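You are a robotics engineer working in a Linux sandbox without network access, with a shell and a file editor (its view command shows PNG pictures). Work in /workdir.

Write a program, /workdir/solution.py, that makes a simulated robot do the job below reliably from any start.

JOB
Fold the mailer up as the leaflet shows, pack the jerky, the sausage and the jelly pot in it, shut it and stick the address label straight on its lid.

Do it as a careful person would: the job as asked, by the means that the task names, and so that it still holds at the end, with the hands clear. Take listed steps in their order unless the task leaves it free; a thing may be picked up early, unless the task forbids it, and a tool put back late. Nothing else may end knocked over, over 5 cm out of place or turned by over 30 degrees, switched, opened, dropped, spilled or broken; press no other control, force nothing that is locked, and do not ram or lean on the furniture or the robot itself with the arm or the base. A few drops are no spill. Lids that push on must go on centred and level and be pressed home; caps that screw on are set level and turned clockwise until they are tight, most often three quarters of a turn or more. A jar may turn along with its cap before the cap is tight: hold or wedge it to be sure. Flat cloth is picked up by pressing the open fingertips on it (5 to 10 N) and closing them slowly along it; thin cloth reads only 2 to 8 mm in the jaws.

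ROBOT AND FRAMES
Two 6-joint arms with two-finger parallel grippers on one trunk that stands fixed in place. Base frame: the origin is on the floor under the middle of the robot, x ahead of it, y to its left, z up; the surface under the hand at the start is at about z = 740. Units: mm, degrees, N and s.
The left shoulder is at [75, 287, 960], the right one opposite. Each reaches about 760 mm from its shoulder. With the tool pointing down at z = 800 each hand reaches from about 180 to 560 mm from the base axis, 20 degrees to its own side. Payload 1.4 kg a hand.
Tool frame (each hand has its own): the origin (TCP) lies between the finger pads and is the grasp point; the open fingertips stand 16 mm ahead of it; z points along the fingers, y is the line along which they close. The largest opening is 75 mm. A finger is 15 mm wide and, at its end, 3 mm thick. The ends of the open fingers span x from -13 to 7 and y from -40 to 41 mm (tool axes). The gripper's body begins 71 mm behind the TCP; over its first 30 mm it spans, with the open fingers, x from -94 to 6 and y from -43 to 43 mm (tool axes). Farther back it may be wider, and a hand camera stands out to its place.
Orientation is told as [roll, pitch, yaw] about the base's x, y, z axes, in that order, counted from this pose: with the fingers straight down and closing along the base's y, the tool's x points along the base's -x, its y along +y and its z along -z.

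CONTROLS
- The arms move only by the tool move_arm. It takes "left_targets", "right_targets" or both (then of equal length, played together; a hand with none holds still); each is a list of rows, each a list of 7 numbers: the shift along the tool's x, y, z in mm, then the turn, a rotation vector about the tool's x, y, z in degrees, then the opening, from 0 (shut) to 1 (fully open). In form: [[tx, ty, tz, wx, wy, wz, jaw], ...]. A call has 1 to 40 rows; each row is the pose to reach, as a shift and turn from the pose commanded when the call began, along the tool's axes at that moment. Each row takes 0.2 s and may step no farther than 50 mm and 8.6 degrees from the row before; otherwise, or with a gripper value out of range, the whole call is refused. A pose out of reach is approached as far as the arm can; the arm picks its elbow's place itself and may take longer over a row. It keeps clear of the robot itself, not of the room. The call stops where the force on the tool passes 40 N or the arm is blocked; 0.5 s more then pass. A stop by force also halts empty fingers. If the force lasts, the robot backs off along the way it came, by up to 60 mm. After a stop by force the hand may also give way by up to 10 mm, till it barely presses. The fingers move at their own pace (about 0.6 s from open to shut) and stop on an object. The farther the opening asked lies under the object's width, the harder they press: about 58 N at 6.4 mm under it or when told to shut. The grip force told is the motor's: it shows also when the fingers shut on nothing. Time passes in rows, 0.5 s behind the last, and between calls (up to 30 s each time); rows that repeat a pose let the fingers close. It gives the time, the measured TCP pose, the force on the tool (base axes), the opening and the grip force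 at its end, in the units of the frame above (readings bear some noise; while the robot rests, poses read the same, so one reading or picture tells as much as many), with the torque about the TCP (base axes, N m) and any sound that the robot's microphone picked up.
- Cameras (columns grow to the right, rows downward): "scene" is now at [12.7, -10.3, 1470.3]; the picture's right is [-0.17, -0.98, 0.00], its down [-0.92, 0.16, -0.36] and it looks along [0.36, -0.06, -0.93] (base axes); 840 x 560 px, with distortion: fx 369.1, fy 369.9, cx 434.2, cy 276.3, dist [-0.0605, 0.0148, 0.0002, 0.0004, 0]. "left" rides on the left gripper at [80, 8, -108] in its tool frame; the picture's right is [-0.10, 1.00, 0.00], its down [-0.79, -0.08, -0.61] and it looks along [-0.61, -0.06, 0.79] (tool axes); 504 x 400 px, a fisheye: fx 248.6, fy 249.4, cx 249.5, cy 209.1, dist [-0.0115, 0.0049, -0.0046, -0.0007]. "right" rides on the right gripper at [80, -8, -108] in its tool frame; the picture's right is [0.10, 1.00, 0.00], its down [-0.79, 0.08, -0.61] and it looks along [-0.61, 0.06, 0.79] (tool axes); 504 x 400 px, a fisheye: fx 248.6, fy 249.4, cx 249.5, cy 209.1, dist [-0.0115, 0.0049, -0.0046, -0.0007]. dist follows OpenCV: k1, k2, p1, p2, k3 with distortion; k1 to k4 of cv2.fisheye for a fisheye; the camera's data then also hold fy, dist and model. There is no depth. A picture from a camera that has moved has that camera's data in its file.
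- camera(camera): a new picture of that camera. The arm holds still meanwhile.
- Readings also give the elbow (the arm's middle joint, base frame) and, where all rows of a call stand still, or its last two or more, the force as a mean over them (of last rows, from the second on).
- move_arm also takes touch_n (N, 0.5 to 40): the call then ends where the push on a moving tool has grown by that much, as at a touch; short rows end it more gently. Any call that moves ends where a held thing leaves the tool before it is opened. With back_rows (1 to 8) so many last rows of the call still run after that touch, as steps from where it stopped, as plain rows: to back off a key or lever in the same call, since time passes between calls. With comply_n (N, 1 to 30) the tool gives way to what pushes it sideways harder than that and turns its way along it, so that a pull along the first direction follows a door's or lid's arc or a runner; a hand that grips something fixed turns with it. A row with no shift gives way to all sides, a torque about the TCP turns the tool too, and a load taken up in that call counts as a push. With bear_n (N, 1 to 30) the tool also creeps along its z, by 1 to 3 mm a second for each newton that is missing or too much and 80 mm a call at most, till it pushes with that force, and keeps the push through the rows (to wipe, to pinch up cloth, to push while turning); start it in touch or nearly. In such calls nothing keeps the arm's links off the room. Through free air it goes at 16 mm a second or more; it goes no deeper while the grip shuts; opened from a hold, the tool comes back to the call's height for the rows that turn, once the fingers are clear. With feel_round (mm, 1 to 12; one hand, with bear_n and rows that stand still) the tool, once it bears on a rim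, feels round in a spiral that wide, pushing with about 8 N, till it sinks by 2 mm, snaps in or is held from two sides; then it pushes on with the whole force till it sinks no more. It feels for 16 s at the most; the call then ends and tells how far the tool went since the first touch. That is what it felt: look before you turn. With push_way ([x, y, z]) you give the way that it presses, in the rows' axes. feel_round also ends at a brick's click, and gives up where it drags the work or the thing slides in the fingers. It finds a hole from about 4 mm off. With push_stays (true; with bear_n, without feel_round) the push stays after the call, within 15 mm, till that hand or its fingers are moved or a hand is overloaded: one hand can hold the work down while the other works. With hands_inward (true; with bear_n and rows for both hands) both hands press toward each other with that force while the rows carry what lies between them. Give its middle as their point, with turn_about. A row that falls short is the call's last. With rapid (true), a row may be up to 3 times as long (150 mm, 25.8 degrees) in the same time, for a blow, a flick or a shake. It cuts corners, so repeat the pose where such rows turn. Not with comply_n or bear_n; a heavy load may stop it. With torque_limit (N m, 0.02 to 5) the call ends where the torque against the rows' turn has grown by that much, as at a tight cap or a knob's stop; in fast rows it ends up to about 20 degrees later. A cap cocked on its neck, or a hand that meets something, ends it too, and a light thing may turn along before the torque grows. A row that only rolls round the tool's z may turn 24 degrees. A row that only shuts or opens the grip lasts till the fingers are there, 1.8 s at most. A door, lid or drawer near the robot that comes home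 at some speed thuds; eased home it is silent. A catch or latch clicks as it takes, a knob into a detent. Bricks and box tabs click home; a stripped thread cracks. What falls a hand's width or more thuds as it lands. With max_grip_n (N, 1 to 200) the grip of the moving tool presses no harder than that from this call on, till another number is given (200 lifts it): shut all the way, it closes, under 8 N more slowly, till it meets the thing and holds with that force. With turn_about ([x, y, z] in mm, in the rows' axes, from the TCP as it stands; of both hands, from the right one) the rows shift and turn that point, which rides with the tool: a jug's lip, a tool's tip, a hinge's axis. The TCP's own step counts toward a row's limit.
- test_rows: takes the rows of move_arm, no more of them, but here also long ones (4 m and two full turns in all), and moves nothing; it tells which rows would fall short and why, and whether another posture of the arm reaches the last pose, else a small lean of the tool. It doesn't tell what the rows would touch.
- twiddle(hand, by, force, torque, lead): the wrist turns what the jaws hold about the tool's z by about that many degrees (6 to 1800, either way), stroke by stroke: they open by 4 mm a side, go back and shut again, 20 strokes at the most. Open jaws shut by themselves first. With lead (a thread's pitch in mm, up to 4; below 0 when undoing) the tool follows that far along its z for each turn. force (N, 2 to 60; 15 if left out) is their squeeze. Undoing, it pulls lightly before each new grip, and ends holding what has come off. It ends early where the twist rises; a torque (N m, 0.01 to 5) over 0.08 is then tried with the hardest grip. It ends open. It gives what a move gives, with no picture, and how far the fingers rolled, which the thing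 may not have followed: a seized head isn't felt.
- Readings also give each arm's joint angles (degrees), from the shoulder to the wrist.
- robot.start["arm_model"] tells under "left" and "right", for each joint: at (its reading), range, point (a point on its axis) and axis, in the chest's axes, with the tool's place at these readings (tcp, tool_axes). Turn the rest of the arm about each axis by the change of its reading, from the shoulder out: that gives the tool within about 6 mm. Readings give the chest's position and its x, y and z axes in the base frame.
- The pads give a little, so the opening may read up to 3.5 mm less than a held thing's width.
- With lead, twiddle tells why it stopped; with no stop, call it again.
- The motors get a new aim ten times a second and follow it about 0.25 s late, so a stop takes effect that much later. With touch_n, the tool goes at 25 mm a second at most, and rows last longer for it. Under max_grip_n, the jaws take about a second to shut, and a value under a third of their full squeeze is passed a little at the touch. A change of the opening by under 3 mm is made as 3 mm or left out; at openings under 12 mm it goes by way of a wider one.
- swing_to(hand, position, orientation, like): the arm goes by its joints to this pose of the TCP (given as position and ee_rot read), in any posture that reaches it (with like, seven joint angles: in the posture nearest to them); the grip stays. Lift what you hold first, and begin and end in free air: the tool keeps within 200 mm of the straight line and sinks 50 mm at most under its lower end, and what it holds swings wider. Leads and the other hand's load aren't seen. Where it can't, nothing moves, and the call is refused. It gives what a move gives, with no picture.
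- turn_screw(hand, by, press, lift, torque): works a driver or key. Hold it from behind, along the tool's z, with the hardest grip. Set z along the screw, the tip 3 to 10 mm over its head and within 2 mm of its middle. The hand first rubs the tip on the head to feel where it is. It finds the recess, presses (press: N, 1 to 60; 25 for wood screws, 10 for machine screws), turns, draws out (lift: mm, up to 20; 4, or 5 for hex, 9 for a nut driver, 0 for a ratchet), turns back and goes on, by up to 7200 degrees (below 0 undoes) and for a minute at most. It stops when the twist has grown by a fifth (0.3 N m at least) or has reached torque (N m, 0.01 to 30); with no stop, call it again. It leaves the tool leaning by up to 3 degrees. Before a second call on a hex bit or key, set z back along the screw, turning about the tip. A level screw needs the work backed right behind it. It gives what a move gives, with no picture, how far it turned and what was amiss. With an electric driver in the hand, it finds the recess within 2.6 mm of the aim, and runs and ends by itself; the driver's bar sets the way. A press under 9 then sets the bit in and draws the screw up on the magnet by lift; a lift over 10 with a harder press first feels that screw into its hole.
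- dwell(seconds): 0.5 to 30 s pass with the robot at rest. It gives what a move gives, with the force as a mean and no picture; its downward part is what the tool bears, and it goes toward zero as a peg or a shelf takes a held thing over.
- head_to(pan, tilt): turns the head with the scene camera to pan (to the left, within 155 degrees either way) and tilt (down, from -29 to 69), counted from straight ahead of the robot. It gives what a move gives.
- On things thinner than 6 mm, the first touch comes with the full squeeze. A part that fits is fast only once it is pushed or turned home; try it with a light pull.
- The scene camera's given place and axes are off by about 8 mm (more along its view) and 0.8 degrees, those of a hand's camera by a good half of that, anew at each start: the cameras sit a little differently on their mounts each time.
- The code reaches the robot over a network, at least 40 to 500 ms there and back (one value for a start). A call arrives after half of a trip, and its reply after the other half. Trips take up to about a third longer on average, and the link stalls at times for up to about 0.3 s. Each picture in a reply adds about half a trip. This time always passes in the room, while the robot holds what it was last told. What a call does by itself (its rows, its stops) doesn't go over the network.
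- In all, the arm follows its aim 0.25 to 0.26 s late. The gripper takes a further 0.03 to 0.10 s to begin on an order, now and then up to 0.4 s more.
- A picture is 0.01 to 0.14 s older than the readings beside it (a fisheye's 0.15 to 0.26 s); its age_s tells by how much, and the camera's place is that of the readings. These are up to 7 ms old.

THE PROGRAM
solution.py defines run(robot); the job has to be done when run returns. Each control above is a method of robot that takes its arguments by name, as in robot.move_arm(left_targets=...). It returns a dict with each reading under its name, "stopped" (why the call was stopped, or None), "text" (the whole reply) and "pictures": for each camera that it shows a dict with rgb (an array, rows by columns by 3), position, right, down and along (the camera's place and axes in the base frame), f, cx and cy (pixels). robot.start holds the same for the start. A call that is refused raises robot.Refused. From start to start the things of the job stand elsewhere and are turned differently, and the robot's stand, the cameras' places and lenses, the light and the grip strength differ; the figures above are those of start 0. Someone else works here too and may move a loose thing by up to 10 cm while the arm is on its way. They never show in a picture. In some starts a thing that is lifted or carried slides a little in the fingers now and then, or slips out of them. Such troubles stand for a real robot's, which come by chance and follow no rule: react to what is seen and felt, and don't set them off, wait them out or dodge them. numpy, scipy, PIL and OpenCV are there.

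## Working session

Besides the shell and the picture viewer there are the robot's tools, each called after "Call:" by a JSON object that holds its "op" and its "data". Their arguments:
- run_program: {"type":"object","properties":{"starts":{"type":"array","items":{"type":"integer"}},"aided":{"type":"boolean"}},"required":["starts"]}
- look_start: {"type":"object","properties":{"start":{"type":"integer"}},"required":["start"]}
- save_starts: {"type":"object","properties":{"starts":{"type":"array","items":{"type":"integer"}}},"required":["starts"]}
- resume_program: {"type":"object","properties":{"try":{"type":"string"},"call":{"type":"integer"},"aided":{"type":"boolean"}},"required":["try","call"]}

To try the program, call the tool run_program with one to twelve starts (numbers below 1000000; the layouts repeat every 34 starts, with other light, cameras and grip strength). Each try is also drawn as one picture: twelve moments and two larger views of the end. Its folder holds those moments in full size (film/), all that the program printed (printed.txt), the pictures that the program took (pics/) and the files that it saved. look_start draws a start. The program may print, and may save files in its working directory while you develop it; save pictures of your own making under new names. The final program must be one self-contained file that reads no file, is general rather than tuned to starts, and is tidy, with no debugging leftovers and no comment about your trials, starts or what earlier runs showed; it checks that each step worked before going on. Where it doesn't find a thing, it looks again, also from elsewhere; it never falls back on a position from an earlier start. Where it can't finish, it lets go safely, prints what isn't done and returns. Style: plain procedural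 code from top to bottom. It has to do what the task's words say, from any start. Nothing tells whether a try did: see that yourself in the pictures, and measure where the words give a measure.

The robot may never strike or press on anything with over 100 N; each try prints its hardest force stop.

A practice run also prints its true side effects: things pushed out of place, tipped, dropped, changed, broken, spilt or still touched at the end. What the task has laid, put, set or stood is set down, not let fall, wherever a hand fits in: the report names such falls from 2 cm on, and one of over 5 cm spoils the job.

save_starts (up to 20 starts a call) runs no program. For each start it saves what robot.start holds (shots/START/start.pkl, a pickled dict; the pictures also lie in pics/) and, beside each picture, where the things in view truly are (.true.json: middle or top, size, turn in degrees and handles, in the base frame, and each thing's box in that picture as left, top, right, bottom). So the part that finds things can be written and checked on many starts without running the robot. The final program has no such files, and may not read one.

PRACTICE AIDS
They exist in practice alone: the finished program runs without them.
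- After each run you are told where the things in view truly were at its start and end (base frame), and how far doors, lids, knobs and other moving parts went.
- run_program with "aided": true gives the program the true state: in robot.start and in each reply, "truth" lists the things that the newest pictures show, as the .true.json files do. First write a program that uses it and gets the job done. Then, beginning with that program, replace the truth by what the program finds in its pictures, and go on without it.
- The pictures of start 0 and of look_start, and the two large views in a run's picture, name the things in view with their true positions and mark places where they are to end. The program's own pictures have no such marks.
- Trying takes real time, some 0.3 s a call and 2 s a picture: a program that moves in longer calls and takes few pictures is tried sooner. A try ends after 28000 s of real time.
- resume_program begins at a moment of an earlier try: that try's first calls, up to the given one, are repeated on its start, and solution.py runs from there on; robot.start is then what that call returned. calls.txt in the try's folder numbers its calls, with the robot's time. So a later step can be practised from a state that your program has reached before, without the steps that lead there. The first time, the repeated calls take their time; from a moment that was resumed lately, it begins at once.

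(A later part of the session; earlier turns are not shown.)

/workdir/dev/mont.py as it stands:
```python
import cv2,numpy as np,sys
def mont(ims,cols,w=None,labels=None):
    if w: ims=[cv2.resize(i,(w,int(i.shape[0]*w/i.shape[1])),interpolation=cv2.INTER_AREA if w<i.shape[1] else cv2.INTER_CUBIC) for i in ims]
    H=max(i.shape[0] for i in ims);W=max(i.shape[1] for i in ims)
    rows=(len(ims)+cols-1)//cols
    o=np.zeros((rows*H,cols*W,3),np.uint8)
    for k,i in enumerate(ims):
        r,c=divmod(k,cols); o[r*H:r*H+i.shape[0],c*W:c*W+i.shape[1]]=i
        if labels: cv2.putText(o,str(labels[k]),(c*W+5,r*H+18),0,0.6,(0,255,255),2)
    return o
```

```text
truly, at the start (base frame, mm): mailer middle [467.0, -41.0, 741.0], turned 94.0 degrees; jerky middle [257.0, 279.0, 750.0], turned 69.0 degrees; mailer inside top [463.0, -41.0, 743.0], turned 94.0 degrees; sausage middle [377.0, 320.0, 758.0], turned -63.0 degrees; jelly pot middle [552.0, 299.0, 759.0], turned -49.0 degrees; address label middle [485.0, -461.0, 815.0], turned -76.0 degrees; mailer left lid wing middle [284.0, -168.0, 741.0], turned to 0.0 degrees (shut 90.0, open 0.0); mailer lid middle [277.0, -52.0, 741.0], turned to -0.0 degrees (shut 90.0, open 0.0); mailer left back ear middle [380.0, -171.0, 741.0], turned to 0.0 degrees (shut 90.0, open 0.0); mailer back wall middle [371.0, -47.0, 741.0], turned to -0.0 degrees (shut 90.0, open 0.0); mailer tuck flap middle [187.0, -58.0, 741.0], turned to -0.0 degrees (shut 90.0, open 0.0); mailer left outer wall middle [476.0, -176.0, 741.0], turned to 0.0 degrees (shut 90.0, open 0.0); mailer right lid wing middle [269.0, 63.0, 741.0], turned to 0.0 degrees (shut 90.0, open 0.0); mailer left wall top middle [478.0, -214.0, 741.0], turned to 0.0 degrees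 (shut 90.0, open 0.0); mailer right back ear middle [365.0, 78.0, 741.0], turned to 0.0 degrees (shut 90.0, open 0.0); mailer left inner wall middle [480.0, -251.0, 741.0], turned to 0.0 degrees (shut 90.0, open 0.0)
truly, at the end (base frame, mm): mailer middle [390.0, -3.0, 741.0], turned -90.0 degrees; jerky middle [471.0, 476.0, 750.0], turned -6.0 degrees; mailer inside top [394.0, -3.0, 743.0], turned -90.0 degrees; sausage middle [316.0, 436.0, 758.0], turned 56.0 degrees; jelly pot middle [557.0, 337.0, 759.0], turned -49.0 degrees; address label middle [485.0, -461.0, 815.0], turned -76.0 degrees; mailer right inner wall middle [391.0, -213.0, 742.0], turned to 0.0 degrees (shut 90.0, open 0.0); label feeder middle [525.0, -451.0, 777.0], turned -76.0 degrees; mailer left inner wall middle [389.0, 208.0, 742.0], turned to 0.0 degrees (shut 90.0, open 0.0); mailer right wall top middle [391.0, -176.0, 742.0], turned to -0.0 degrees (shut 90.0, open 0.0); mailer left wall top middle [390.0, 171.0, 742.0], turned to 0.2 degrees (shut 90.0, open 0.0); mailer right lid wing middle [504.0, -118.0, 850.0], turned to -0.0 degrees (shut 90.0, open 0.0); mailer left lid wing middle [504.0, 113.0, 850.0], turned to 0.1 degrees (shut 90.0, open 0.0); mailer left front ear middle [311.0, 117.0, 774.0], turned to -34.8 degrees (shut 90.0, open 0.0); mailer right outer wall middle [390.0, -138.0, 742.0], turned to 0.0 degrees (shut 90.0, open 0.0); mailer right front ear middle [355.0, -100.0, 776.0], turned to 89.3 degrees (shut 90.0, open 0.0)
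truly, parts that move: mailer left lid wing turns from 90 (shut) to 0 (open) degrees: 0 at the start, 0 to 0.2 on the way, 0.1 at the end; mailer lid turns from 90 (shut) to 0 (open) degrees: -0 at the start, -74.2 to 10.6 on the way, -42.8 at the end; mailer left back ear turns from 90 (shut) to 0 (open) degrees: 0 at the start, -71.5 to 0.1 on the way, -37.9 at the end; mailer back wall turns from 90 (shut) to 0 (open) degrees: -0 at the start, -0 to 159.1 on the way, 84 at the end; mailer tuck flap turns from 90 (shut) to 0 (open) degrees: -0 at the start, -1.3 to 3.4 on the way, -1.2 at the end; mailer left outer wall turns from 90 (shut) to 0 (open) degrees: 0 at the start, 0 to 0.1 on the way, 0 at the end; mailer right lid wing turns from 90 (shut) to 0 (open) degrees: 0 at the start, 0 to 0.1 on the way, -0 at the end; mailer left wall top turns from 90 (shut) to 0 (open) degrees: 0 at the start, 0 to 0.2 on the way, 0.2 at the end
Stopped: the right ears could not be folded in. Not done: folding in the right ears, locking the right side, folding in the left ears, locking the left side, packing the sausage, packing the jerky, packing the jelly pot, folding in the wings of the lid, folding in the tuck flap, shutting the lid, sticking the label on

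start 63: the program ran to its end; ended at 1397 s after 736 calls; force stops 0; side effects: none; picture: runs/117_start63/film.png
truly, at the start (base frame, mm): mailer middle [411.0, 31.0, 741.0], turned -69.0 degrees; jerky middle [549.0, 353.0, 750.0], turned 26.0 degrees; mailer inside top [415.0, 32.0, 743.0], turned -69.0 degrees; sausage middle [537.0, 462.0, 758.0], turned 24.0 degrees; jelly pot middle [286.0, 416.0, 759.0], turned 128.0 degrees; address label middle [557.0, -286.0, 815.0], turned -74.0 degrees; mailer left inner wall middle [337.0, 228.0, 741.0], turned to 0.0 degrees (shut 90.0, open 0.0); mailer left wall top middle [350.0, 193.0, 741.0], turned to 0.0 degrees (shut 90.0, open 0.0); mailer left outer wall middle [363.0, 158.0, 741.0], turned to 0.0 degrees (shut 90.0, open 0.0); mailer left front ear middle [279.0, 114.0, 741.0], turned to -0.0 degrees (shut 90.0, open 0.0); mailer left back ear middle [456.0, 181.0, 741.0], turned to 0.0 degrees (shut 90.0, open 0.0); mailer left lid wing middle [549.0, 206.0, 741.0], turned to 0.0 degrees (shut 90.0, open 0.0); mailer front wall middle [322.0, -3.0, 741.0], turned to 0.0 degrees (shut 90.0, open 0.0); mailer back wall middle [501.0, 65.0, 741.0], turned to -0.0 degrees (shut 90.0, open 0.0); mailer right front ear middle [367.0, -119.0, 741.0], turned to -0.0 degrees (shut 90.0, open 0.0); mailer right inner wall middle [486.0, -166.0, 741.0], turned to 0.0 degrees (shut 90.0, open 0.0)
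truly, at the end (base frame, mm): address label middle [480.0, 13.0, 810.0], turned -88.0 degrees; mailer left wall top middle [473.0, 135.0, 810.0], turned to 94.6 degrees (shut 90.0, open 0.0); mailer left outer wall middle [473.0, 138.0, 776.0], turned to 89.6 degrees (shut 90.0, open 0.0); mailer left inner wall middle [473.0, 131.0, 776.0], turned to 84.8 degrees (shut 90.0, open 0.0); label feeder middle [597.0, -275.0, 777.0], turned -74.0 degrees; mailer right wall top middle [481.0, -61.0, 810.0], turned to 93.6 degrees (shut 90.0, open 0.0); mailer right outer wall middle [481.0, -64.0, 776.0], turned to 89.6 degrees (shut 90.0, open 0.0); mailer lid middle [477.0, 37.0, 808.0], turned to 91.5 degrees (shut 90.0, open 0.0); mailer right inner wall middle [480.0, -57.0, 776.0], turned to 85.8 degrees (shut 90.0, open 0.0); mailer front wall middle [415.0, 35.0, 776.0], turned to 89.4 degrees (shut 90.0, open 0.0); mailer back wall middle [538.0, 39.0, 776.0], turned to 90.7 degrees (shut 90.0, open 0.0)
truly, parts that move: mailer left inner wall turns from 90 (shut) to 0 (open) degrees: 0 at the start, 0 to 103.7 on the way, 84.8 at the end; mailer left wall top turns from 90 (shut) to 0 (open) degrees: 0 at the start, 0 to 99.3 on the way, 94.6 at the end; mailer left outer wall turns from 90 (shut) to 0 (open) degrees: 0 at the start, 0 to 90.3 on the way, 89.6 at the end; mailer left front ear turns from 90 (shut) to 0 (open) degrees: -0 at the start, -28.3 to 151.6 on the way, 89.5 at the end; mailer left back ear turns from 90 (shut) to 0 (open) degrees: 0 at the start, -56.9 to 148.6 on the way, 89.5 at the end; mailer left lid wing turns from 90 (shut) to 0 (open) degrees: 0 at the start, 0 to 117.2 on the way, 89.1 at the end; mailer front wall turns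 from 90 (shut) to 0 (open) degrees: 0 at the start, 0 to 147.2 on the way, 89.4 at the end; mailer back wall turns from 90 (shut) to 0 (open) degrees: -0 at the start, -0 to 154.5 on the way, 90.7 at the end
The mailer is folded, packed, shut and labelled.

start 64: the program ran to its end; ended at 1679 s after 790 calls; force stops 0; side effects: none; picture: runs/117_start64/film.png
truly, at the start (base frame, mm): mailer middle [371.0, 23.0, 741.0], turned -133.0 degrees; jerky middle [276.0, 424.0, 750.0], turned -130.0 degrees; mailer inside top [374.0, 20.0, 743.0], turned -133.0 degrees; sausage middle [525.0, 344.0, 758.0], turned -144.0 degrees; jelly pot middle [234.0, 243.0, 759.0], turned -102.0 degrees; address label middle [241.0, -356.0, 815.0], turned -102.0 degrees; label feeder middle [281.0, -365.0, 777.0], turned -102.0 degrees; mailer left front ear middle [388.0, 179.0, 741.0], turned to -0.0 degrees (shut 90.0, open 0.0); mailer front wall middle [302.0, 88.0, 741.0], turned to 0.0 degrees (shut 90.0, open 0.0); mailer left outer wall middle [464.0, 122.0, 741.0], turned to 0.0 degrees (shut 90.0, open 0.0); mailer left wall top middle [490.0, 149.0, 741.0], turned to 0.0 degrees (shut 90.0, open 0.0); mailer left inner wall middle [515.0, 176.0, 741.0], turned to 0.0 degrees (shut 90.0, open 0.0); mailer right lid wing middle [432.0, -192.0, 741.0], turned to 0.0 degrees (shut 90.0, open 0.0); mailer right back ear middle [355.0, -133.0, 741.0], turned to 0.0 degrees (shut 90.0, open 0.0); mailer right front ear middle [217.0, -4.0, 741.0], turned to -0.0 degrees (shut 90.0, open 0.0); mailer right inner wall middle [228.0, -131.0, 741.0], turned to 0.0 degrees (shut 90.0, open 0.0)
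truly, at the end (base frame, mm): address label middle [478.0, -49.0, 810.0], turned -87.0 degrees; label feeder middle [285.0, -360.0, 777.0], turned -102.0 degrees; mailer right wall top middle [481.0, -121.0, 810.0], turned to 93.8 degrees (shut 90.0, open 0.0); mailer right outer wall middle [482.0, -125.0, 776.0], turned to 89.6 degrees (shut 90.0, open 0.0); mailer right inner wall middle [481.0, -117.0, 776.0], turned to 85.6 degrees (shut 90.0, open 0.0); mailer left wall top middle [472.0, 74.0, 810.0], turned to 94.6 degrees (shut 90.0, open 0.0); mailer left outer wall middle [472.0, 77.0, 776.0], turned to 89.6 degrees (shut 90.0, open 0.0); mailer left inner wall middle [472.0, 70.0, 776.0], turned to 84.8 degrees (shut 90.0, open 0.0); mailer front wall middle [415.0, -27.0, 776.0], turned to 89.5 degrees (shut 90.0, open 0.0); mailer lid middle [477.0, -24.0, 808.0], turned to 91.4 degrees (shut 90.0, open 0.0); leaflet middle [745.0, 273.0, 873.0], turned -86.0 degrees; mailer back wall middle [538.0, -21.0, 776.0], turned to 90.8 degrees (shut 90.0, open 0.0)
truly, parts that move: mailer left front ear turns from 90 (shut) to 0 (open) degrees: -0 at the start, -58.9 to 148.9 on the way, 89.5 at the end; mailer front wall turns from 90 (shut) to 0 (open) degrees: 0 at the start, 0 to 155.1 on the way, 89.5 at the end; mailer left outer wall turns from 90 (shut) to 0 (open) degrees: 0 at the start, 0 to 90.4 on the way, 89.6 at the end; mailer left wall top turns from 90 (shut) to 0 (open) degrees: 0 at the start, 0 to 98.8 on the way, 94.6 at the end; mailer left inner wall turns from 90 (shut) to 0 (open) degrees: 0 at the start, 0 to 102.8 on the way, 84.8 at the end; mailer right lid wing turns from 90 (shut) to 0 (open) degrees: 0 at the start, 0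 to 116.5 on the way, 89.1 at the end; mailer right back ear turns from 90 (shut) to 0 (open) degrees: 0 at the start, -68.8 to 153 on the way, 89.5 at the end; mailer right front ear turns from 90 (shut) to 0 (open) degrees: -0 at the start, -58.9 to 148 on the way, 89.5 at the end
The mailer is folded, packed, shut and labelled.

start 66: the program ran to its end; ended at 902 s after 518 calls; force stops 0; side effects: none; picture: runs/117_start66/film.png
truly, at the start (base frame, mm): mailer middle [436.0, 2.0, 741.0], turned -131.0 degrees; jerky middle [381.0, 434.0, 750.0], turned 101.0 degrees; mailer inside top [439.0, 0.0, 743.0], turned -131.0 degrees; sausage middle [556.0, 266.0, 758.0], turned -154.0 degrees; jelly pot middle [275.0, 242.0, 759.0], turned 168.0 degrees; address label middle [535.0, -410.0, 815.0], turned -80.0 degrees; mailer right outer wall middle [347.0, -100.0, 741.0], turned to 0.0 degrees (shut 90.0, open 0.0); mailer right wall top middle [322.0, -129.0, 741.0], turned to 0.0 degrees (shut 90.0, open 0.0); mailer right inner wall middle [298.0, -157.0, 741.0], turned to 0.0 degrees (shut 90.0, open 0.0); mailer right front ear middle [282.0, -30.0, 741.0], turned to -0.0 degrees (shut 90.0, open 0.0); mailer right back ear middle [426.0, -154.0, 741.0], turned to 0.0 degrees (shut 90.0, open 0.0); mailer front wall middle [364.0, 65.0, 741.0], turned to 0.0 degrees (shut 90.0, open 0.0); mailer back wall middle [509.0, -61.0, 741.0], turned to -0.0 degrees (shut 90.0, open 0.0); mailer left front ear middle [446.0, 159.0, 741.0], turned to -0.0 degrees (shut 90.0, open 0.0); mailer right lid wing middle [505.0, -210.0, 741.0], turned to 0.0 degrees (shut 90.0, open 0.0); mailer lid middle [580.0, -122.0, 741.0], turned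 to -0.0 degrees (shut 90.0, open 0.0)
truly, at the end (base frame, mm): mailer middle [382.0, 34.0, 741.0], turned -90.0 degrees; jerky middle [333.0, 482.0, 750.0], turned -4.0 degrees; mailer inside top [386.0, 34.0, 743.0], turned -90.0 degrees; sausage middle [450.0, 525.0, 758.0], turned 131.0 degrees; jelly pot middle [289.0, 347.0, 759.0], turned -163.0 degrees; address label middle [535.0, -410.0, 815.0], turned -80.0 degrees; mailer left inner wall middle [382.0, 245.0, 742.0], turned to 0.0 degrees (shut 90.0, open 0.0); mailer left wall top middle [382.0, 208.0, 742.0], turned to 0.1 degrees (shut 90.0, open 0.0); mailer left lid wing middle [496.0, 150.0, 850.0], turned to 0.0 degrees (shut 90.0, open 0.0); mailer left front ear middle [305.0, 155.0, 774.0], turned to -31.4 degrees (shut 90.0, open 0.0); mailer right inner wall middle [383.0, -176.0, 742.0], turned to -0.0 degrees (shut 90.0, open 0.0); mailer left outer wall middle [382.0, 170.0, 742.0], turned to 0.0 degrees (shut 90.0, open 0.0); label feeder middle [575.0, -403.0, 777.0], turned -80.0 degrees; mailer left back ear middle [464.0, 154.0, 773.0], turned to -36.5 degrees (shut 90.0, open 0.0); mailer right wall top middle [383.0, -139.0, 742.0], turned to 0.0 degrees (shut 90.0, open 0.0); mailer right lid wing middle [496.0, -81.0, 850.0], turned to 0.1 degrees (shut 90.0, open 0.0)
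truly, parts that move: mailer right outer wall turns from 90 (shut) to 0 (open) degrees: 0 at the start, 0 to 0.1 on the way, -0 at the end; mailer right wall top turns from 90 (shut) to 0 (open) degrees: 0 at the start, -0.1 to 0.2 on the way, 0 at the end; mailer right inner wall turns from 90 (shut) to 0 (open) degrees: 0 at the start, 0 to 0.1 on the way, -0 at the end; mailer right front ear turns from 90 (shut) to 0 (open) degrees: -0 at the start, -57 to 148.6 on the way, 88.3 at the end; mailer right back ear turns from 90 (shut) to 0 (open) degrees: 0 at the start, -70 to 0.1 on the way, -40 at the end; mailer front wall turns from 90 (shut) to 0 (open) degrees: 0 at the start, 0 to 154.5 on the way, 87.1 at the end; mailer back wall turns from 90 (shut) to 0 (open) degrees: -0 at the start, -0 to 158.6 on the way, 83.9 at the end; mailer left front ear turns from 90 (shut) to 0 (open) degrees: -0 at the start, -57 to 0.1 on the way, -31.4 at the end
Stopped: the right ears could not be folded in. Not done: folding in the right ears, locking the right side, folding in the left ears, locking the left side, packing the sausage, packing the jerky, packing the jelly pot, folding in the wings of the lid, folding in the tuck flap, shutting the lid, sticking the label on

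start 74: the program ran to its end; ended at 849 s after 446 calls; force stops 0; side effects: none; picture: runs/117_start74/film.png
truly, at the start (base frame, mm): mailer middle [382.0, -46.0, 741.0], turned -109.0 degrees; jerky middle [618.0, 131.0, 750.0], turned -161.0 degrees; mailer inside top [386.0, -47.0, 743.0], turned -109.0 degrees; sausage middle [450.0, 289.0, 758.0], turned 162.0 degrees; jelly pot middle [629.0, 286.0, 759.0], turned -56.0 degrees; address label middle [522.0, -374.0, 815.0], turned -120.0 degrees; mailer left front ear middle [334.0, 104.0, 741.0], turned to -0.0 degrees (shut 90.0, open 0.0); mailer right front ear middle [251.0, -132.0, 741.0], turned to -0.0 degrees (shut 90.0, open 0.0); mailer right outer wall middle [337.0, -174.0, 741.0], turned to 0.0 degrees (shut 90.0, open 0.0); mailer front wall middle [292.0, -14.0, 741.0], turned to 0.0 degrees (shut 90.0, open 0.0); mailer right wall top middle [324.0, -209.0, 741.0], turned to 0.0 degrees (shut 90.0, open 0.0); mailer left outer wall middle [427.0, 82.0, 741.0], turned to 0.0 degrees (shut 90.0, open 0.0); mailer left wall top middle [439.0, 118.0, 741.0], turned to 0.0 degrees (shut 90.0, open 0.0); mailer right inner wall middle [312.0, -245.0, 741.0], turned to 0.0 degrees (shut 90.0, open 0.0); mailer left inner wall middle [452.0, 153.0, 741.0], turned to 0.0 degrees (shut 90.0, open 0.0); mailer right back ear middle [430.0, -195.0, 741.0], turned to 0.0 degrees (shut 90.0, open 0.0)
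truly, at the end (base frame, mm): mailer middle [386.0, 63.0, 741.0], turned -90.0 degrees; jerky middle [557.0, 357.0, 750.0], turned -101.0 degrees; mailer inside top [390.0, 62.0, 743.0], turned -90.0 degrees; sausage middle [451.0, 472.0, 758.0], turned 177.0 degrees; jelly pot middle [326.0, 499.0, 759.0], turned -155.0 degrees; address label middle [522.0, -374.0, 815.0], turned -120.0 degrees; mailer left inner wall middle [387.0, 273.0, 742.0], turned to 0.0 degrees (shut 90.0, open 0.0); mailer left lid wing middle [500.0, 177.0, 851.0], turned to 0.0 degrees (shut 90.0, open 0.0); mailer left wall top middle [387.0, 236.0, 742.0], turned to 0.1 degrees (shut 90.0, open 0.0); mailer left front ear middle [312.0, 186.0, 774.0], turned to -20.7 degrees (shut 90.0, open 0.0); mailer left outer wall middle [387.0, 198.0, 742.0], turned to 0.0 degrees (shut 90.0, open 0.0); mailer left back ear middle [468.0, 182.0, 773.0], turned to -35.9 degrees (shut 90.0, open 0.0); label feeder middle [557.0, -395.0, 777.0], turned -120.0 degrees; mailer right inner wall middle [384.0, -148.0, 742.0], turned to 0.0 degrees (shut 90.0, open 0.0); mailer right wall top middle [385.0, -111.0, 742.0], turned to 0.1 degrees (shut 90.0, open 0.0); mailer lid middle [499.0, 62.0, 851.0], turned to -41.5 degrees (shut 90.0, open 0.0)
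truly, parts that move: mailer left front ear turns from 90 (shut) to 0 (open) degrees: -0 at the start, -40.1 to -0 on the way, -20.7 at the end; mailer right front ear turns from 90 (shut) to 0 (open) degrees: -0 at the start, -40.1 to 151.1 on the way, 89.8 at the end; mailer right outer wall turns from 90 (shut) to 0 (open) degrees: 0 at the start, 0 to 0 on the way, -0 at the end; mailer front wall turns from 90 (shut) to 0 (open) degrees: 0 at the start, 0 to 149.8 on the way, 84.3 at the end; mailer right wall top turns from 90 (shut) to 0 (open) degrees: 0 at the start, 0 to 0.2 on the way, 0.1 at the end; mailer left outer wall turns from 90 (shut) to 0 (open) degrees: 0 at the start, 0 to 0.2 on the way, 0 at the end; mailer left wall top turns from 90 (shut) to 0 (open) degrees: 0 at the start, 0 to 0.2 on the way, 0.1 at the end; mailer right inner wall turns from 90 (shut) to 0 (open) degrees: 0 at the start, 0 to 0 on the way, 0 at the end
Stopped: the right ears could not be folded in. Not done: folding in the right ears, locking the right side, folding in the left ears, locking the left side, packing the sausage, packing the jerky, packing the jelly pot, folding in the wings of the lid, folding in the tuck flap, shutting the lid, sticking the label on

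start 81: the program ran to its end; ended at 1583 s after 749 calls; force stops 0; side effects: none; picture: runs/117_start81/film.png
truly, at the start (base frame, mm): mailer middle [408.0, -11.0, 741.0], turned -128.0 degrees; jerky middle [528.0, 283.0, 750.0], turned -113.0 degrees; mailer inside top [411.0, -14.0, 743.0], turned -128.0 degrees; sausage middle [398.0, 418.0, 758.0], turned 79.0 degrees; jelly pot middle [302.0, 336.0, 759.0], turned -111.0 degrees; address label middle [296.0, -365.0, 815.0], turned -102.0 degrees; label feeder middle [336.0, -373.0, 777.0], turned -102.0 degrees; mailer left front ear middle [412.0, 146.0, 741.0], turned to -0.0 degrees (shut 90.0, open 0.0); mailer front wall middle [333.0, 48.0, 741.0], turned to 0.0 degrees (shut 90.0, open 0.0); mailer right inner wall middle [277.0, -176.0, 741.0], turned to 0.0 degrees (shut 90.0, open 0.0); mailer left outer wall middle [492.0, 95.0, 741.0], turned to 0.0 degrees (shut 90.0, open 0.0); mailer left wall top middle [516.0, 125.0, 741.0], turned to 0.0 degrees (shut 90.0, open 0.0); mailer right wall top middle [300.0, -147.0, 741.0], turned to 0.0 degrees (shut 90.0, open 0.0); mailer left inner wall middle [539.0, 154.0, 741.0], turned to 0.0 degrees (shut 90.0, open 0.0); mailer right back ear middle [405.0, -168.0, 741.0], turned to 0.0 degrees (shut 90.0, open 0.0); mailer right lid wing middle [486.0, -220.0, 741.0], turned to 0.0 degrees (shut 90.0, open 0.0)
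truly, at the end (base frame, mm): address label middle [469.0, -48.0, 810.0], turned -88.0 degrees; label feeder middle [336.0, -373.0, 777.0], turned -102.0 degrees; mailer right wall top middle [472.0, -121.0, 810.0], turned to 93.9 degrees (shut 90.0, open 0.0); mailer right outer wall middle [472.0, -124.0, 776.0], turned to 89.6 degrees (shut 90.0, open 0.0); mailer right inner wall middle [472.0, -117.0, 776.0], turned to 85.5 degrees (shut 90.0, open 0.0); mailer left wall top middle [465.0, 74.0, 810.0], turned to 94.6 degrees (shut 90.0, open 0.0); mailer left outer wall middle [465.0, 78.0, 776.0], turned to 89.6 degrees (shut 90.0, open 0.0); mailer left inner wall middle [465.0, 71.0, 776.0], turned to 84.8 degrees (shut 90.0, open 0.0); mailer left lid wing middle [466.0, 67.0, 782.0], turned to 89.1 degrees (shut 90.0, open 0.0); mailer front wall middle [407.0, -26.0, 776.0], turned to 89.6 degrees (shut 90.0, open 0.0); mailer lid middle [469.0, -23.0, 808.0], turned to 91.5 degrees (shut 90.0, open 0.0); mailer tuck flap middle [410.0, -25.0, 775.0], turned to 88.1 degrees (shut 90.0, open 0.0); mailer back wall middle [529.0, -21.0, 776.0], turned to 90.7 degrees (shut 90.0, open 0.0); leaflet middle [750.0, 231.0, 873.0], turned -89.0 degrees
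truly, parts that move: mailer left front ear turns from 90 (shut) to 0 (open) degrees: -0 at the start, -39 to 152.9 on the way, 89.5 at the end; mailer front wall turns from 90 (shut) to 0 (open) degrees: 0 at the start, 0 to 149.6 on the way, 89.6 at the end; mailer right inner wall turns from 90 (shut) to 0 (open) degrees: 0 at the start, 0 to 103.5 on the way, 85.5 at the end; mailer left outer wall turns from 90 (shut) to 0 (open) degrees: 0 at the start, 0 to 90.4 on the way, 89.6 at the end; mailer left wall top turns from 90 (shut) to 0 (open) degrees: 0 at the start, 0 to 99.3 on the way, 94.6 at the end; mailer right wall top turns from 90 (shut) to 0 (open) degrees: 0 at the start, 0 to 98.5 on the way, 93.9 at the end; mailer left inner wall turns from 90 (shut) to 0 (open) degrees: 0 at the start, 0 to 102.4 on the way, 84.8 at the end; mailer right back ear turns from 90 (shut) to 0 (open) degrees: 0 at the start, -64.4 to 163.3 on the way, 89.5 at the end
The mailer is folded, packed, shut and labelled.

start 82: the program ran to its end; ended at 1601 s after 756 calls; force stops 0; side effects: none; picture: runs/117_start82/film.png
truly, at the start (base frame, mm): mailer middle [400.0, -75.0, 741.0], turned 40.0 degrees; jerky middle [534.0, 262.0, 750.0], turned 27.0 degrees; mailer inside top [397.0, -72.0, 743.0], turned 40.0 degrees; sausage middle [345.0, 378.0, 758.0], turned 1.0 degrees; jelly pot middle [371.0, 496.0, 759.0], turned 51.0 degrees; address label middle [358.0, -357.0, 815.0], turned -88.0 degrees; mailer left back ear middle [243.0, -83.0, 741.0], turned to 0.0 degrees (shut 90.0, open 0.0); mailer left outer wall middle [296.0, -162.0, 741.0], turned to 0.0 degrees (shut 90.0, open 0.0); mailer left wall top middle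 [267.0, -187.0, 741.0], turned to 0.0 degrees (shut 90.0, open 0.0); mailer left lid wing middle [189.0, -3.0, 741.0], turned to 0.0 degrees (shut 90.0, open 0.0); mailer back wall middle [338.0, -1.0, 741.0], turned to -0.0 degrees (shut 90.0, open 0.0); mailer left inner wall middle [239.0, -211.0, 741.0], turned to 0.0 degrees (shut 90.0, open 0.0); mailer lid middle [277.0, 71.0, 741.0], turned to -0.0 degrees (shut 90.0, open 0.0); mailer left front ear middle [365.0, -228.0, 741.0], turned to -0.0 degrees (shut 90.0, open 0.0); mailer front wall middle [461.0, -148.0, 741.0], turned to 0.0 degrees (shut 90.0, open 0.0); mailer tuck flap middle [219.0, 140.0, 741.0], turned to -0.0 degrees (shut 90.0, open 0.0)
truly, at the end (base frame, mm): address label middle [463.0, -53.0, 810.0], turned -86.0 degrees; label feeder middle [399.0, -355.0, 777.0], turned -88.0 degrees; mailer right wall top middle [469.0, -124.0, 810.0], turned to 93.4 degrees (shut 90.0, open 0.0); mailer right outer wall middle [469.0, -127.0, 776.0], turned to 89.6 degrees (shut 90.0, open 0.0); mailer right inner wall middle [469.0, -120.0, 776.0], turned to 86.0 degrees (shut 90.0, open 0.0); mailer left wall top middle [458.0, 71.0, 810.0], turned to 93.5 degrees (shut 90.0, open 0.0); mailer left outer wall middle [458.0, 74.0, 776.0], turned to 89.6 degrees (shut 90.0, open 0.0); mailer left inner wall middle [458.0, 67.0, 776.0], turned to 85.9 degrees (shut 90.0, open 0.0); mailer front wall middle [402.0, -30.0, 776.0], turned to 89.7 degrees (shut 90.0, open 0.0); mailer lid middle [464.0, -26.0, 808.0], turned to 91.5 degrees (shut 90.0, open 0.0); mailer back wall middle [524.0, -23.0, 776.0], turned to 90.7 degrees (shut 90.0, open 0.0)
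truly, parts that move: mailer left back ear turns from 90 (shut) to 0 (open) degrees: 0 at the start, -69.3 to 156.5 on the way, 89.5 at the end; mailer left outer wall turns from 90 (shut) to 0 (open) degrees: 0 at the start, 0 to 90.4 on the way, 89.6 at the end; mailer left wall top turns from 90 (shut) to 0 (open) degrees: 0 at the start, 0 to 98.9 on the way, 93.5 at the end; mailer left lid wing turns from 90 (shut) to 0 (open) degrees: 0 at the start, 0 to 117.2 on the way, 89.1 at the end; mailer back wall turns from 90 (shut) to 0 (open) degrees: -0 at the start, -0 to 158.4 on the way, 90.7 at the end; mailer left inner wall turns from 90 (shut) to 0 (open) degrees: 0 at the start, 0 to 103.5 on the way, 85.9 at the end; mailer lid turns from 90 (shut) to 0 (open) degrees: -0 at the start, -75 to 91.5 on the way, 91.5 at the end; mailer left front ear turns from 90 (shut) to 0 (open) degrees: -0 at the start, -61 to 154.9 on the way, 89.5 at the end
The mailer is folded, packed, shut and labelled.

start 83: the program ran to its end; ended at 1501 s after 782 calls; force stops 0; side effects: none; picture: runs/117_start83/film.png
truly, at the start (base frame, mm): mailer middle [454.0, -48.0, 741.0], turned -143.0 degrees; jerky middle [534.0, 369.0, 750.0], turned -47.0 degrees; mailer inside top [456.0, -51.0, 743.0], turned -143.0 degrees; sausage middle [433.0, 234.0, 758.0], turned 50.0 degrees; jelly pot middle [373.0, 348.0, 759.0], turned 141.0 degrees; address label middle [428.0, -378.0, 815.0], turned -114.0 degrees; label feeder middle [465.0, -395.0, 777.0], turned -114.0 degrees; mailer right lid wing middle [476.0, -270.0, 741.0], turned to 0.0 degrees (shut 90.0, open 0.0); mailer right inner wall middle [285.0, -175.0, 741.0], turned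 to 0.0 degrees (shut 90.0, open 0.0); mailer right back ear middle [411.0, -199.0, 741.0], turned to 0.0 degrees (shut 90.0, open 0.0); mailer right wall top middle [315.0, -152.0, 741.0], turned to 0.0 degrees (shut 90.0, open 0.0); mailer right outer wall middle [345.0, -130.0, 741.0], turned to 0.0 degrees (shut 90.0, open 0.0); mailer lid middle [568.0, -201.0, 741.0], turned to -0.0 degrees (shut 90.0, open 0.0); mailer tuck flap middle [623.0, -273.0, 741.0], turned to -0.0 degrees (shut 90.0, open 0.0); mailer back wall middle [512.0, -125.0, 741.0], turned to -0.0 degrees (shut 90.0, open 0.0)
truly, at the end (base frame, mm): address label middle [470.0, -61.0, 810.0], turned -88.0 degrees; label feeder middle [465.0, -395.0, 777.0], turned -114.0 degrees; mailer right wall top middle [472.0, -135.0, 810.0], turned to 94.1 degrees (shut 90.0, open 0.0); mailer right outer wall middle [472.0, -138.0, 776.0], turned to 89.6 degrees (shut 90.0, open 0.0); mailer right inner wall middle [472.0, -131.0, 776.0], turned to 85.3 degrees (shut 90.0, open 0.0); mailer left wall top middle [464.0, 60.0, 810.0], turned to 94.6 degrees (shut 90.0, open 0.0); mailer left outer wall middle [464.0, 64.0, 776.0], turned to 89.6 degrees (shut 90.0, open 0.0); mailer left inner wall middle [464.0, 57.0, 776.0], turned to 84.8 degrees (shut 90.0, open 0.0); mailer front wall middle [406.0, -40.0, 776.0], turned to 89.5 degrees (shut 90.0, open 0.0); mailer tuck flap middle [409.0, -40.0, 775.0], turned to 88.2 degrees (shut 90.0, open 0.0); mailer lid middle [469.0, -37.0, 808.0], turned to 91.4 degrees (shut 90.0, open 0.0); mailer back wall middle [529.0, -35.0, 776.0], turned to 90.8 degrees (shut 90.0, open 0.0)
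truly, parts that move: mailer right lid wing turns from 90 (shut) to 0 (open) degrees: 0 at the start, 0 to 118.9 on the way, 89.1 at the end; mailer right inner wall turns from 90 (shut) to 0 (open) degrees: 0 at the start, 0 to 109.8 on the way, 85.3 at the end; mailer right back ear turns from 90 (shut) to 0 (open) degrees: 0 at the start, -47.5 to 152.7 on the way, 89.5 at the end; mailer right wall top turns from 90 (shut) to 0 (open) degrees: 0 at the start, -0.1 to 99 on the way, 94.1 at the end; mailer right outer wall turns from 90 (shut) to 0 (open) degrees: 0 at the start, 0 to 90.3 on the way, 89.6 at the end; mailer lid turns from 90 (shut) to 0 (open) degrees: -0 at the start, -63.2 to 91.5 on the way, 91.4 at the end; mailer tuck flap turns from 90 (shut) to 0 (open) degrees: -0 at the start, -1.4 to 121 on the way, 88.2 at the end; mailer back wall turns from 90 (shut) to 0 (open) degrees: -0 at the start, -0 to 151.8 on the way, 90.8 at the end
The mailer is folded, packed, shut and labelled.

start 89: the program ran to its end; ended at 772 s after 418 calls; force stops 0; side effects: none; picture: runs/117_start89/film.png
truly, at the start (base frame, mm): mailer middle [424.0, -78.0, 741.0], turned 40.0 degrees; jerky middle [461.0, 417.0, 750.0], turned -82.0 degrees; mailer inside top [421.0, -74.0, 743.0], turned 40.0 degrees; sausage middle [371.0, 245.0, 758.0], turned -105.0 degrees; jelly pot middle [353.0, 379.0, 759.0], turned -138.0 degrees; address label middle [449.0, -419.0, 815.0], turned -89.0 degrees; mailer right lid wing middle [390.0, 143.0, 741.0], turned to 0.0 degrees (shut 90.0, open 0.0); mailer tuck flap middle [243.0, 138.0, 741.0], turned to -0.0 degrees (shut 90.0, open 0.0); mailer lid middle [301.0, 68.0, 741.0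], turned to -0.0 degrees (shut 90.0, open 0.0); mailer right back ear middle [459.0, 75.0, 741.0], turned to 0.0 degrees (shut 90.0, open 0.0); label feeder middle [490.0, -418.0, 777.0], turned -89.0 degrees; mailer back wall middle [362.0, -4.0, 741.0], turned to -0.0 degrees (shut 90.0, open 0.0); mailer left lid wing middle [213.0, -5.0, 741.0], turned to 0.0 degrees (shut 90.0, open 0.0); mailer left inner wall middle [262.0, -213.0, 741.0], turned to 0.0 degrees (shut 90.0, open 0.0); mailer left front ear middle [389.0, -230.0, 741.0], turned to -0.0 degrees (shut 90.0, open 0.0); mailer left wall top middle [291.0, -189.0, 741.0], turned to 0.0 degrees (shut 90.0, open 0.0)
truly, at the end (base frame, mm): mailer middle [372.0, 26.0, 741.0], turned -90.0 degrees; jerky middle [468.0, 478.0, 750.0], turned 174.0 degrees; mailer inside top [376.0, 26.0, 743.0], turned -90.0 degrees; sausage middle [270.0, 398.0, 758.0], turned 75.0 degrees; jelly pot middle [362.0, 504.0, 759.0], turned -78.0 degrees; address label middle [449.0, -419.0, 815.0], turned -89.0 degrees; label feeder middle [490.0, -418.0, 777.0], turned -89.0 degrees; mailer left inner wall middle [372.0, 237.0, 742.0], turned to -0.0 degrees (shut 90.0, open 0.0); mailer left wall top middle [372.0, 199.0, 742.0], turned to -0.0 degrees (shut 90.0, open 0.0); mailer right inner wall middle [371.0, -185.0, 742.0], turned to 0.0 degrees (shut 90.0, open 0.0); mailer left lid wing middle [486.0, 141.0, 850.0], turned to 0.1 degrees (shut 90.0, open 0.0); mailer left front ear middle [293.0, 146.0, 774.0], turned to -35.4 degrees (shut 90.0, open 0.0); mailer left outer wall middle [372.0, 161.0, 742.0], turned to 0.0 degrees (shut 90.0, open 0.0); mailer right wall top middle [371.0, -147.0, 742.0],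 turned to -0.0 degrees (shut 90.0, open 0.0); mailer left back ear middle [453.0, 146.0, 773.0], turned to -34.9 degrees (shut 90.0, open 0.0); mailer right lid wing middle [485.0, -90.0, 850.0], turned to 0.0 degrees (shut 90.0, open 0.0)
truly, parts that move: mailer right lid wing turns from 90 (shut) to 0 (open) degrees: 0 at the start, 0 to 0.1 on the way, 0 at the end; mailer tuck flap turns from 90 (shut) to 0 (open) degrees: -0 at the start, -1.3 to 3.4 on the way, -1.2 at the end; mailer lid turns from 90 (shut) to 0 (open) degrees: -0 at the start, -73.4 to 10.7 on the way, -42.3 at the end; mailer right back ear turns from 90 (shut) to 0 (open) degrees: 0 at the start, -69.8 to 0.1 on the way, -39.9 at the end; mailer back wall turns from 90 (shut) to 0 (open) degrees: -0 at the start, -0 to 158.5 on the way, 84 at the end; mailer left lid wing turns from 90 (shut) to 0 (open) degrees: 0 at the start, 0 to 0.1 on the way, 0.1 at the end; mailer left inner wall turns from 90 (shut) to 0 (open) degrees: 0 at the start, 0 to 0 on the way, -0 at the end; mailer left front ear turns from 90 (shut) to 0 (open) degrees: -0 at the start, -64.2 to 0.1 on the way, -35.4 at the end
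Stopped: the right ears could not be folded in. Not done: folding in the right ears, locking the right side, folding in the left ears, locking the left side, packing the sausage, packing the jerky, packing the jelly pot, folding in the wings of the lid, folding in the tuck flap, shutting the lid, sticking the label on
```

```bash
cd /workdir; ls runs/117_start58/pics | tail -30 | tr '\n' ' '; tail -5 runs/117_start58/calls.txt; cat dev/v.py; cat dev/t51.py; cat dev/clr.py
```

```text
342_right.json 342_right.png 352_scene.json 352_scene.png 354_left.json 354_left.png 356_right.json 356_right.png 365_scene.json 365_scene.png 367_left.json 367_left.png 369_right.json 369_right.png 415_scene.json 415_scene.png 417_right.json 417_right.png 438_scene.json 438_scene.png 440_right.json 440_right.png 461_scene.json 461_scene.png 463_right.json 463_right.png 484_scene.json 484_scene.png 486_right.json 486_right.png 444 708.9 s camera
445 710.9 s move_arm
446 713.5 s move_arm
447 718.3 s move_arm
448 724.5 s move_arm
#!/usr/bin/env python3
"""v.py [run] [-c cam] [-n last n] [-s start idx] [-w width] [-k cols] [--crop x0,y0,x1,y1 (scene)]"""
import sys,glob,argparse,os;sys.path.insert(0,'/workdir/dev')
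from mont import *
a=argparse.ArgumentParser();a.add_argument('run',nargs='?');a.add_argument('-c',default='');a.add_argument('-n',type=int,default=6);a.add_argument('-w',type=int,default=600);a.add_argument('-k',type=int,default=3);a.add_argument('--crop',default='220,90,640,400');a.add_argument('-i');a.add_argument('-o',default='a');a.add_argument('-f',action='store_true')
a=a.parse_args()
ds=sorted(glob.glob('/workdir/runs/*'),key=lambda d:(int(os.path.basename(d).split('_')[0]),d))
d=[x for x in ds if os.path.basename(x).startswith(a.run)][-1] if a.run else ds[-1]
fs=sorted(glob.glob(d+('/film/*' if a.f else f'/pics/*{a.c}')+'.png'),key=lambda f:int(os.path.basename(f).split('_')[0]))
print(d,' '.join(os.path.basename(f)[:-4].replace('scene','s').replace('left','l').replace('right','r').replace('_','') for f in fs[-60:]))
if a.i: ids=[int(x) for x in a.i.split(',')]; fs=[f for f in fs if int(os.path.basename(f).split('_')[0]) in ids]
else: fs=fs[-a.n:]
x0,y0,x1,y1=map(int,a.crop.split(','))
ims=[]
for f in fs:
    im=cv2.imread(f)
    im=im[y0:y1,x0:x1] if im.shape[1]>600 else im[::-1,::-1]
    g=np.log(.45)/np.log(np.clip(np.median(im)/255,.1,.8)); ims.append((255*(im/255.)**min(1,g)).astype(np.uint8))
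cv2.imwrite(f'/workdir/dev/{a.o}.png',mont(ims,min(a.k,len(ims)),a.w,[os.path.basename(f)[:-4] for f in fs]))
import re,glob,sys
for run in sorted(sum((glob.glob(f'/workdir/runs/{p}_*') for p in sys.argv[1:]),[])):
    st={}; o=[]; seen=set(); cyc=0; on=False
    for l in open(run+'/log.txt'):
        if 'left ears' in l: break
        if 'LOOK' in l or 'find' in l: continue
        w=l.split(); fn=w[1].split(':')[0] if len(w)>1 else ''
        if 'right ears' in l: on=True
        if on and fn in('right_back_w','right_front_','hook','roll_over','roll_down','release_floo','lock_side') and fn not in seen and (fn!='release_floo' or 'roll_down' in seen or 'roll_over' in seen):
            seen.add(fn); o.append(f"{fn[:10]}: F{st.get('F')} B{st.get('B')} L{st.get('lid')}"+(f" rt{st.get('rt')} ri{st.get('ri')}" if fn=='lock_side' else '')+(f" e{st.get('rfe')},{st.get('rbe')}" if fn=='hook' else ''))
        for k,v in re.findall(r'\b(F|B|lid|rt|ri|rfe|rbe)=(-?\d+)',l): st[k]=int(v)
        if fn=='lock_side' and re.search(r'g(19|20)\b',l): cyc+=1
        if 'click' in l and 'c' not in seen: seen.add('c'); o.append(f'CLICK {cyc}')
    print(run[-11:],' | '.join(x for x in o if not x.startswith(('roll_down','release'))))
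import sys; sys.path.insert(0,'/workdir/dev')
from main import *
import main
from scipy.spatial import cKDTree
np.set_printoptions(precision=1,suppress=True,linewidth=200)
S.errors={'scene':np.zeros(6),'left':np.zeros(15),'right':np.zeros(15)}
def fill(outline,c=3):
    o=np.array(outline,np.float32); g=np.mgrid[o[:,0].min():o[:,0].max()+.1:c,o[:,1].min():o[:,1].max()+.1:c].reshape(2,-1).T
    g=g[[cv2.pointPolygonTest(o,tuple(map(float,p)),False)>=0 for p in g]]
    return np.vstack([np.c_[g,np.full(len(g),1.5)],closed_line([(x,y,1.5) for x,y in outline],c)])
FACE={n:fill(p[3]) for n,p in PANELS.items()}
def frames(box):
    F={'floor':(rot(Z,box['yaw']),vec(box['x'],box['y'],TABLE_Z))}
    for name in HINGES:
        parent,hinge,(dx,dy),_=PANELS[name]; (R,p),fold,hinge=F[parent],rot((dy,-dx,0),box[name]),vec(*hinge,1.5)
        F[name]=R@fold,p+R@(hinge-fold@hinge)
    return F
class Card:
    def __init__(s,box,skip=()):
        F=frames(box); N=[n for n in F if n not in skip]; s.P=np.vstack([FACE[n]@F[n][0].T+F[n][1] for n in N]); s.n=np.concatenate([[n]*len(FACE[n]) for n in N]); s.t=cKDTree(s.P)
    def clear(s,pose,dmin=14):
        H=hand_points(pose[2] or 0); H=H[16-H[:,2]>=dmin]; W=pose[0]+H@pose[1].T; d,i=s.t.query(W,distance_upper_bound=40); d=np.minimum(d-1.5,38); dt=W[:,2]-TABLE_Z
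        k=np.argmin(np.minimum(d,dt)); return min(d[k],dt[k]),('table' if dt[k]<d[k] else s.n[min(i[k],len(s.n)-1)]),H[k].round()
_c={}
def hand_points(gap):
    gap=round(gap/4)*4
    if gap in _c: return _c[gap]
    P=[]
    for d in np.r_[0:40:4,40:88:6]:
        x0=np.interp(d,[0,20,40,60,76,87],[-6,-21,-38,-55,-94,-94]); x1=7+3*min(d/60,1); t=np.interp(d,[0,30,87],[3,8,30])
        for s in(1,-1):
            for x in np.linspace(x0,x1,int((x1-x0)/5)+2): P.append((x,s*(gap/2+t*np.interp(x,[x0,x0*.5,7],[.6,1,1])),16-d)); P.append((x,s*gap/2,16-d))
    for z in(-71,-85,-101):
        for x in np.arange(-94,7,10):
            for y in np.arange(-60,61,10):
                if z==-71 or abs(y)==60 or x in(-94,6): P.append((x,y,z))
    for z in range(-105,-230,-12):
        for a in range(0,360,24): P.append((-44+33*cos_sin(a)[0],33*cos_sin(a)[1],z))
    for x in range(10,75,8): P.append((x,0,-105))
    for a in(-1,0,1):
        for b in(-1,0,1):
            for c in(-1,0,1): P.append((90+17*a,18*b,-118+17*c))
    _c[gap]=np.array(P,float); return _c[gap]
def setbox(x=385,y=-30,yaw=-90,**k):
    S.box={'x':x,'y':y,'yaw':yaw,**dict.fromkeys(HINGES,0),**{n.replace('_',' '):v for n,v in k.items()}}; return S.box
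def ck(run,k):
    import pickle,glob,os,re
    n=int(re.search(rf'\b{k}@(\d+)',open(f'/workdir/runs/{run}/printed.txt').read()).group(1))
    t=float(open(f'/workdir/runs/{run}/calls.txt').read().split('\n')[n-1].split()[1]) if n else 0
    c=[]
    for f in glob.glob('/workdir/dev/ck2/*.pkl'):
        if abs(float(os.path.basename(f).split('_')[0])-t)<3:
            a,b=pickle.load(open(f,'rb'))
            if b['n']==n and b['k']==k: c.append((abs(float(os.path.basename(f).split('_')[0])-t),-os.path.getmtime(f),a))
    vars(S).update(min(c,key=lambda x:x[:2])[2]); return len(c)
def layout(d):
    import pickle
    vars(S).update(pickle.loads(pickle.dumps(d))); S.walls=vec(750,S.table.left+40); S.wariness=dict.fromkeys(FOODS,0); S.packed=[]
```

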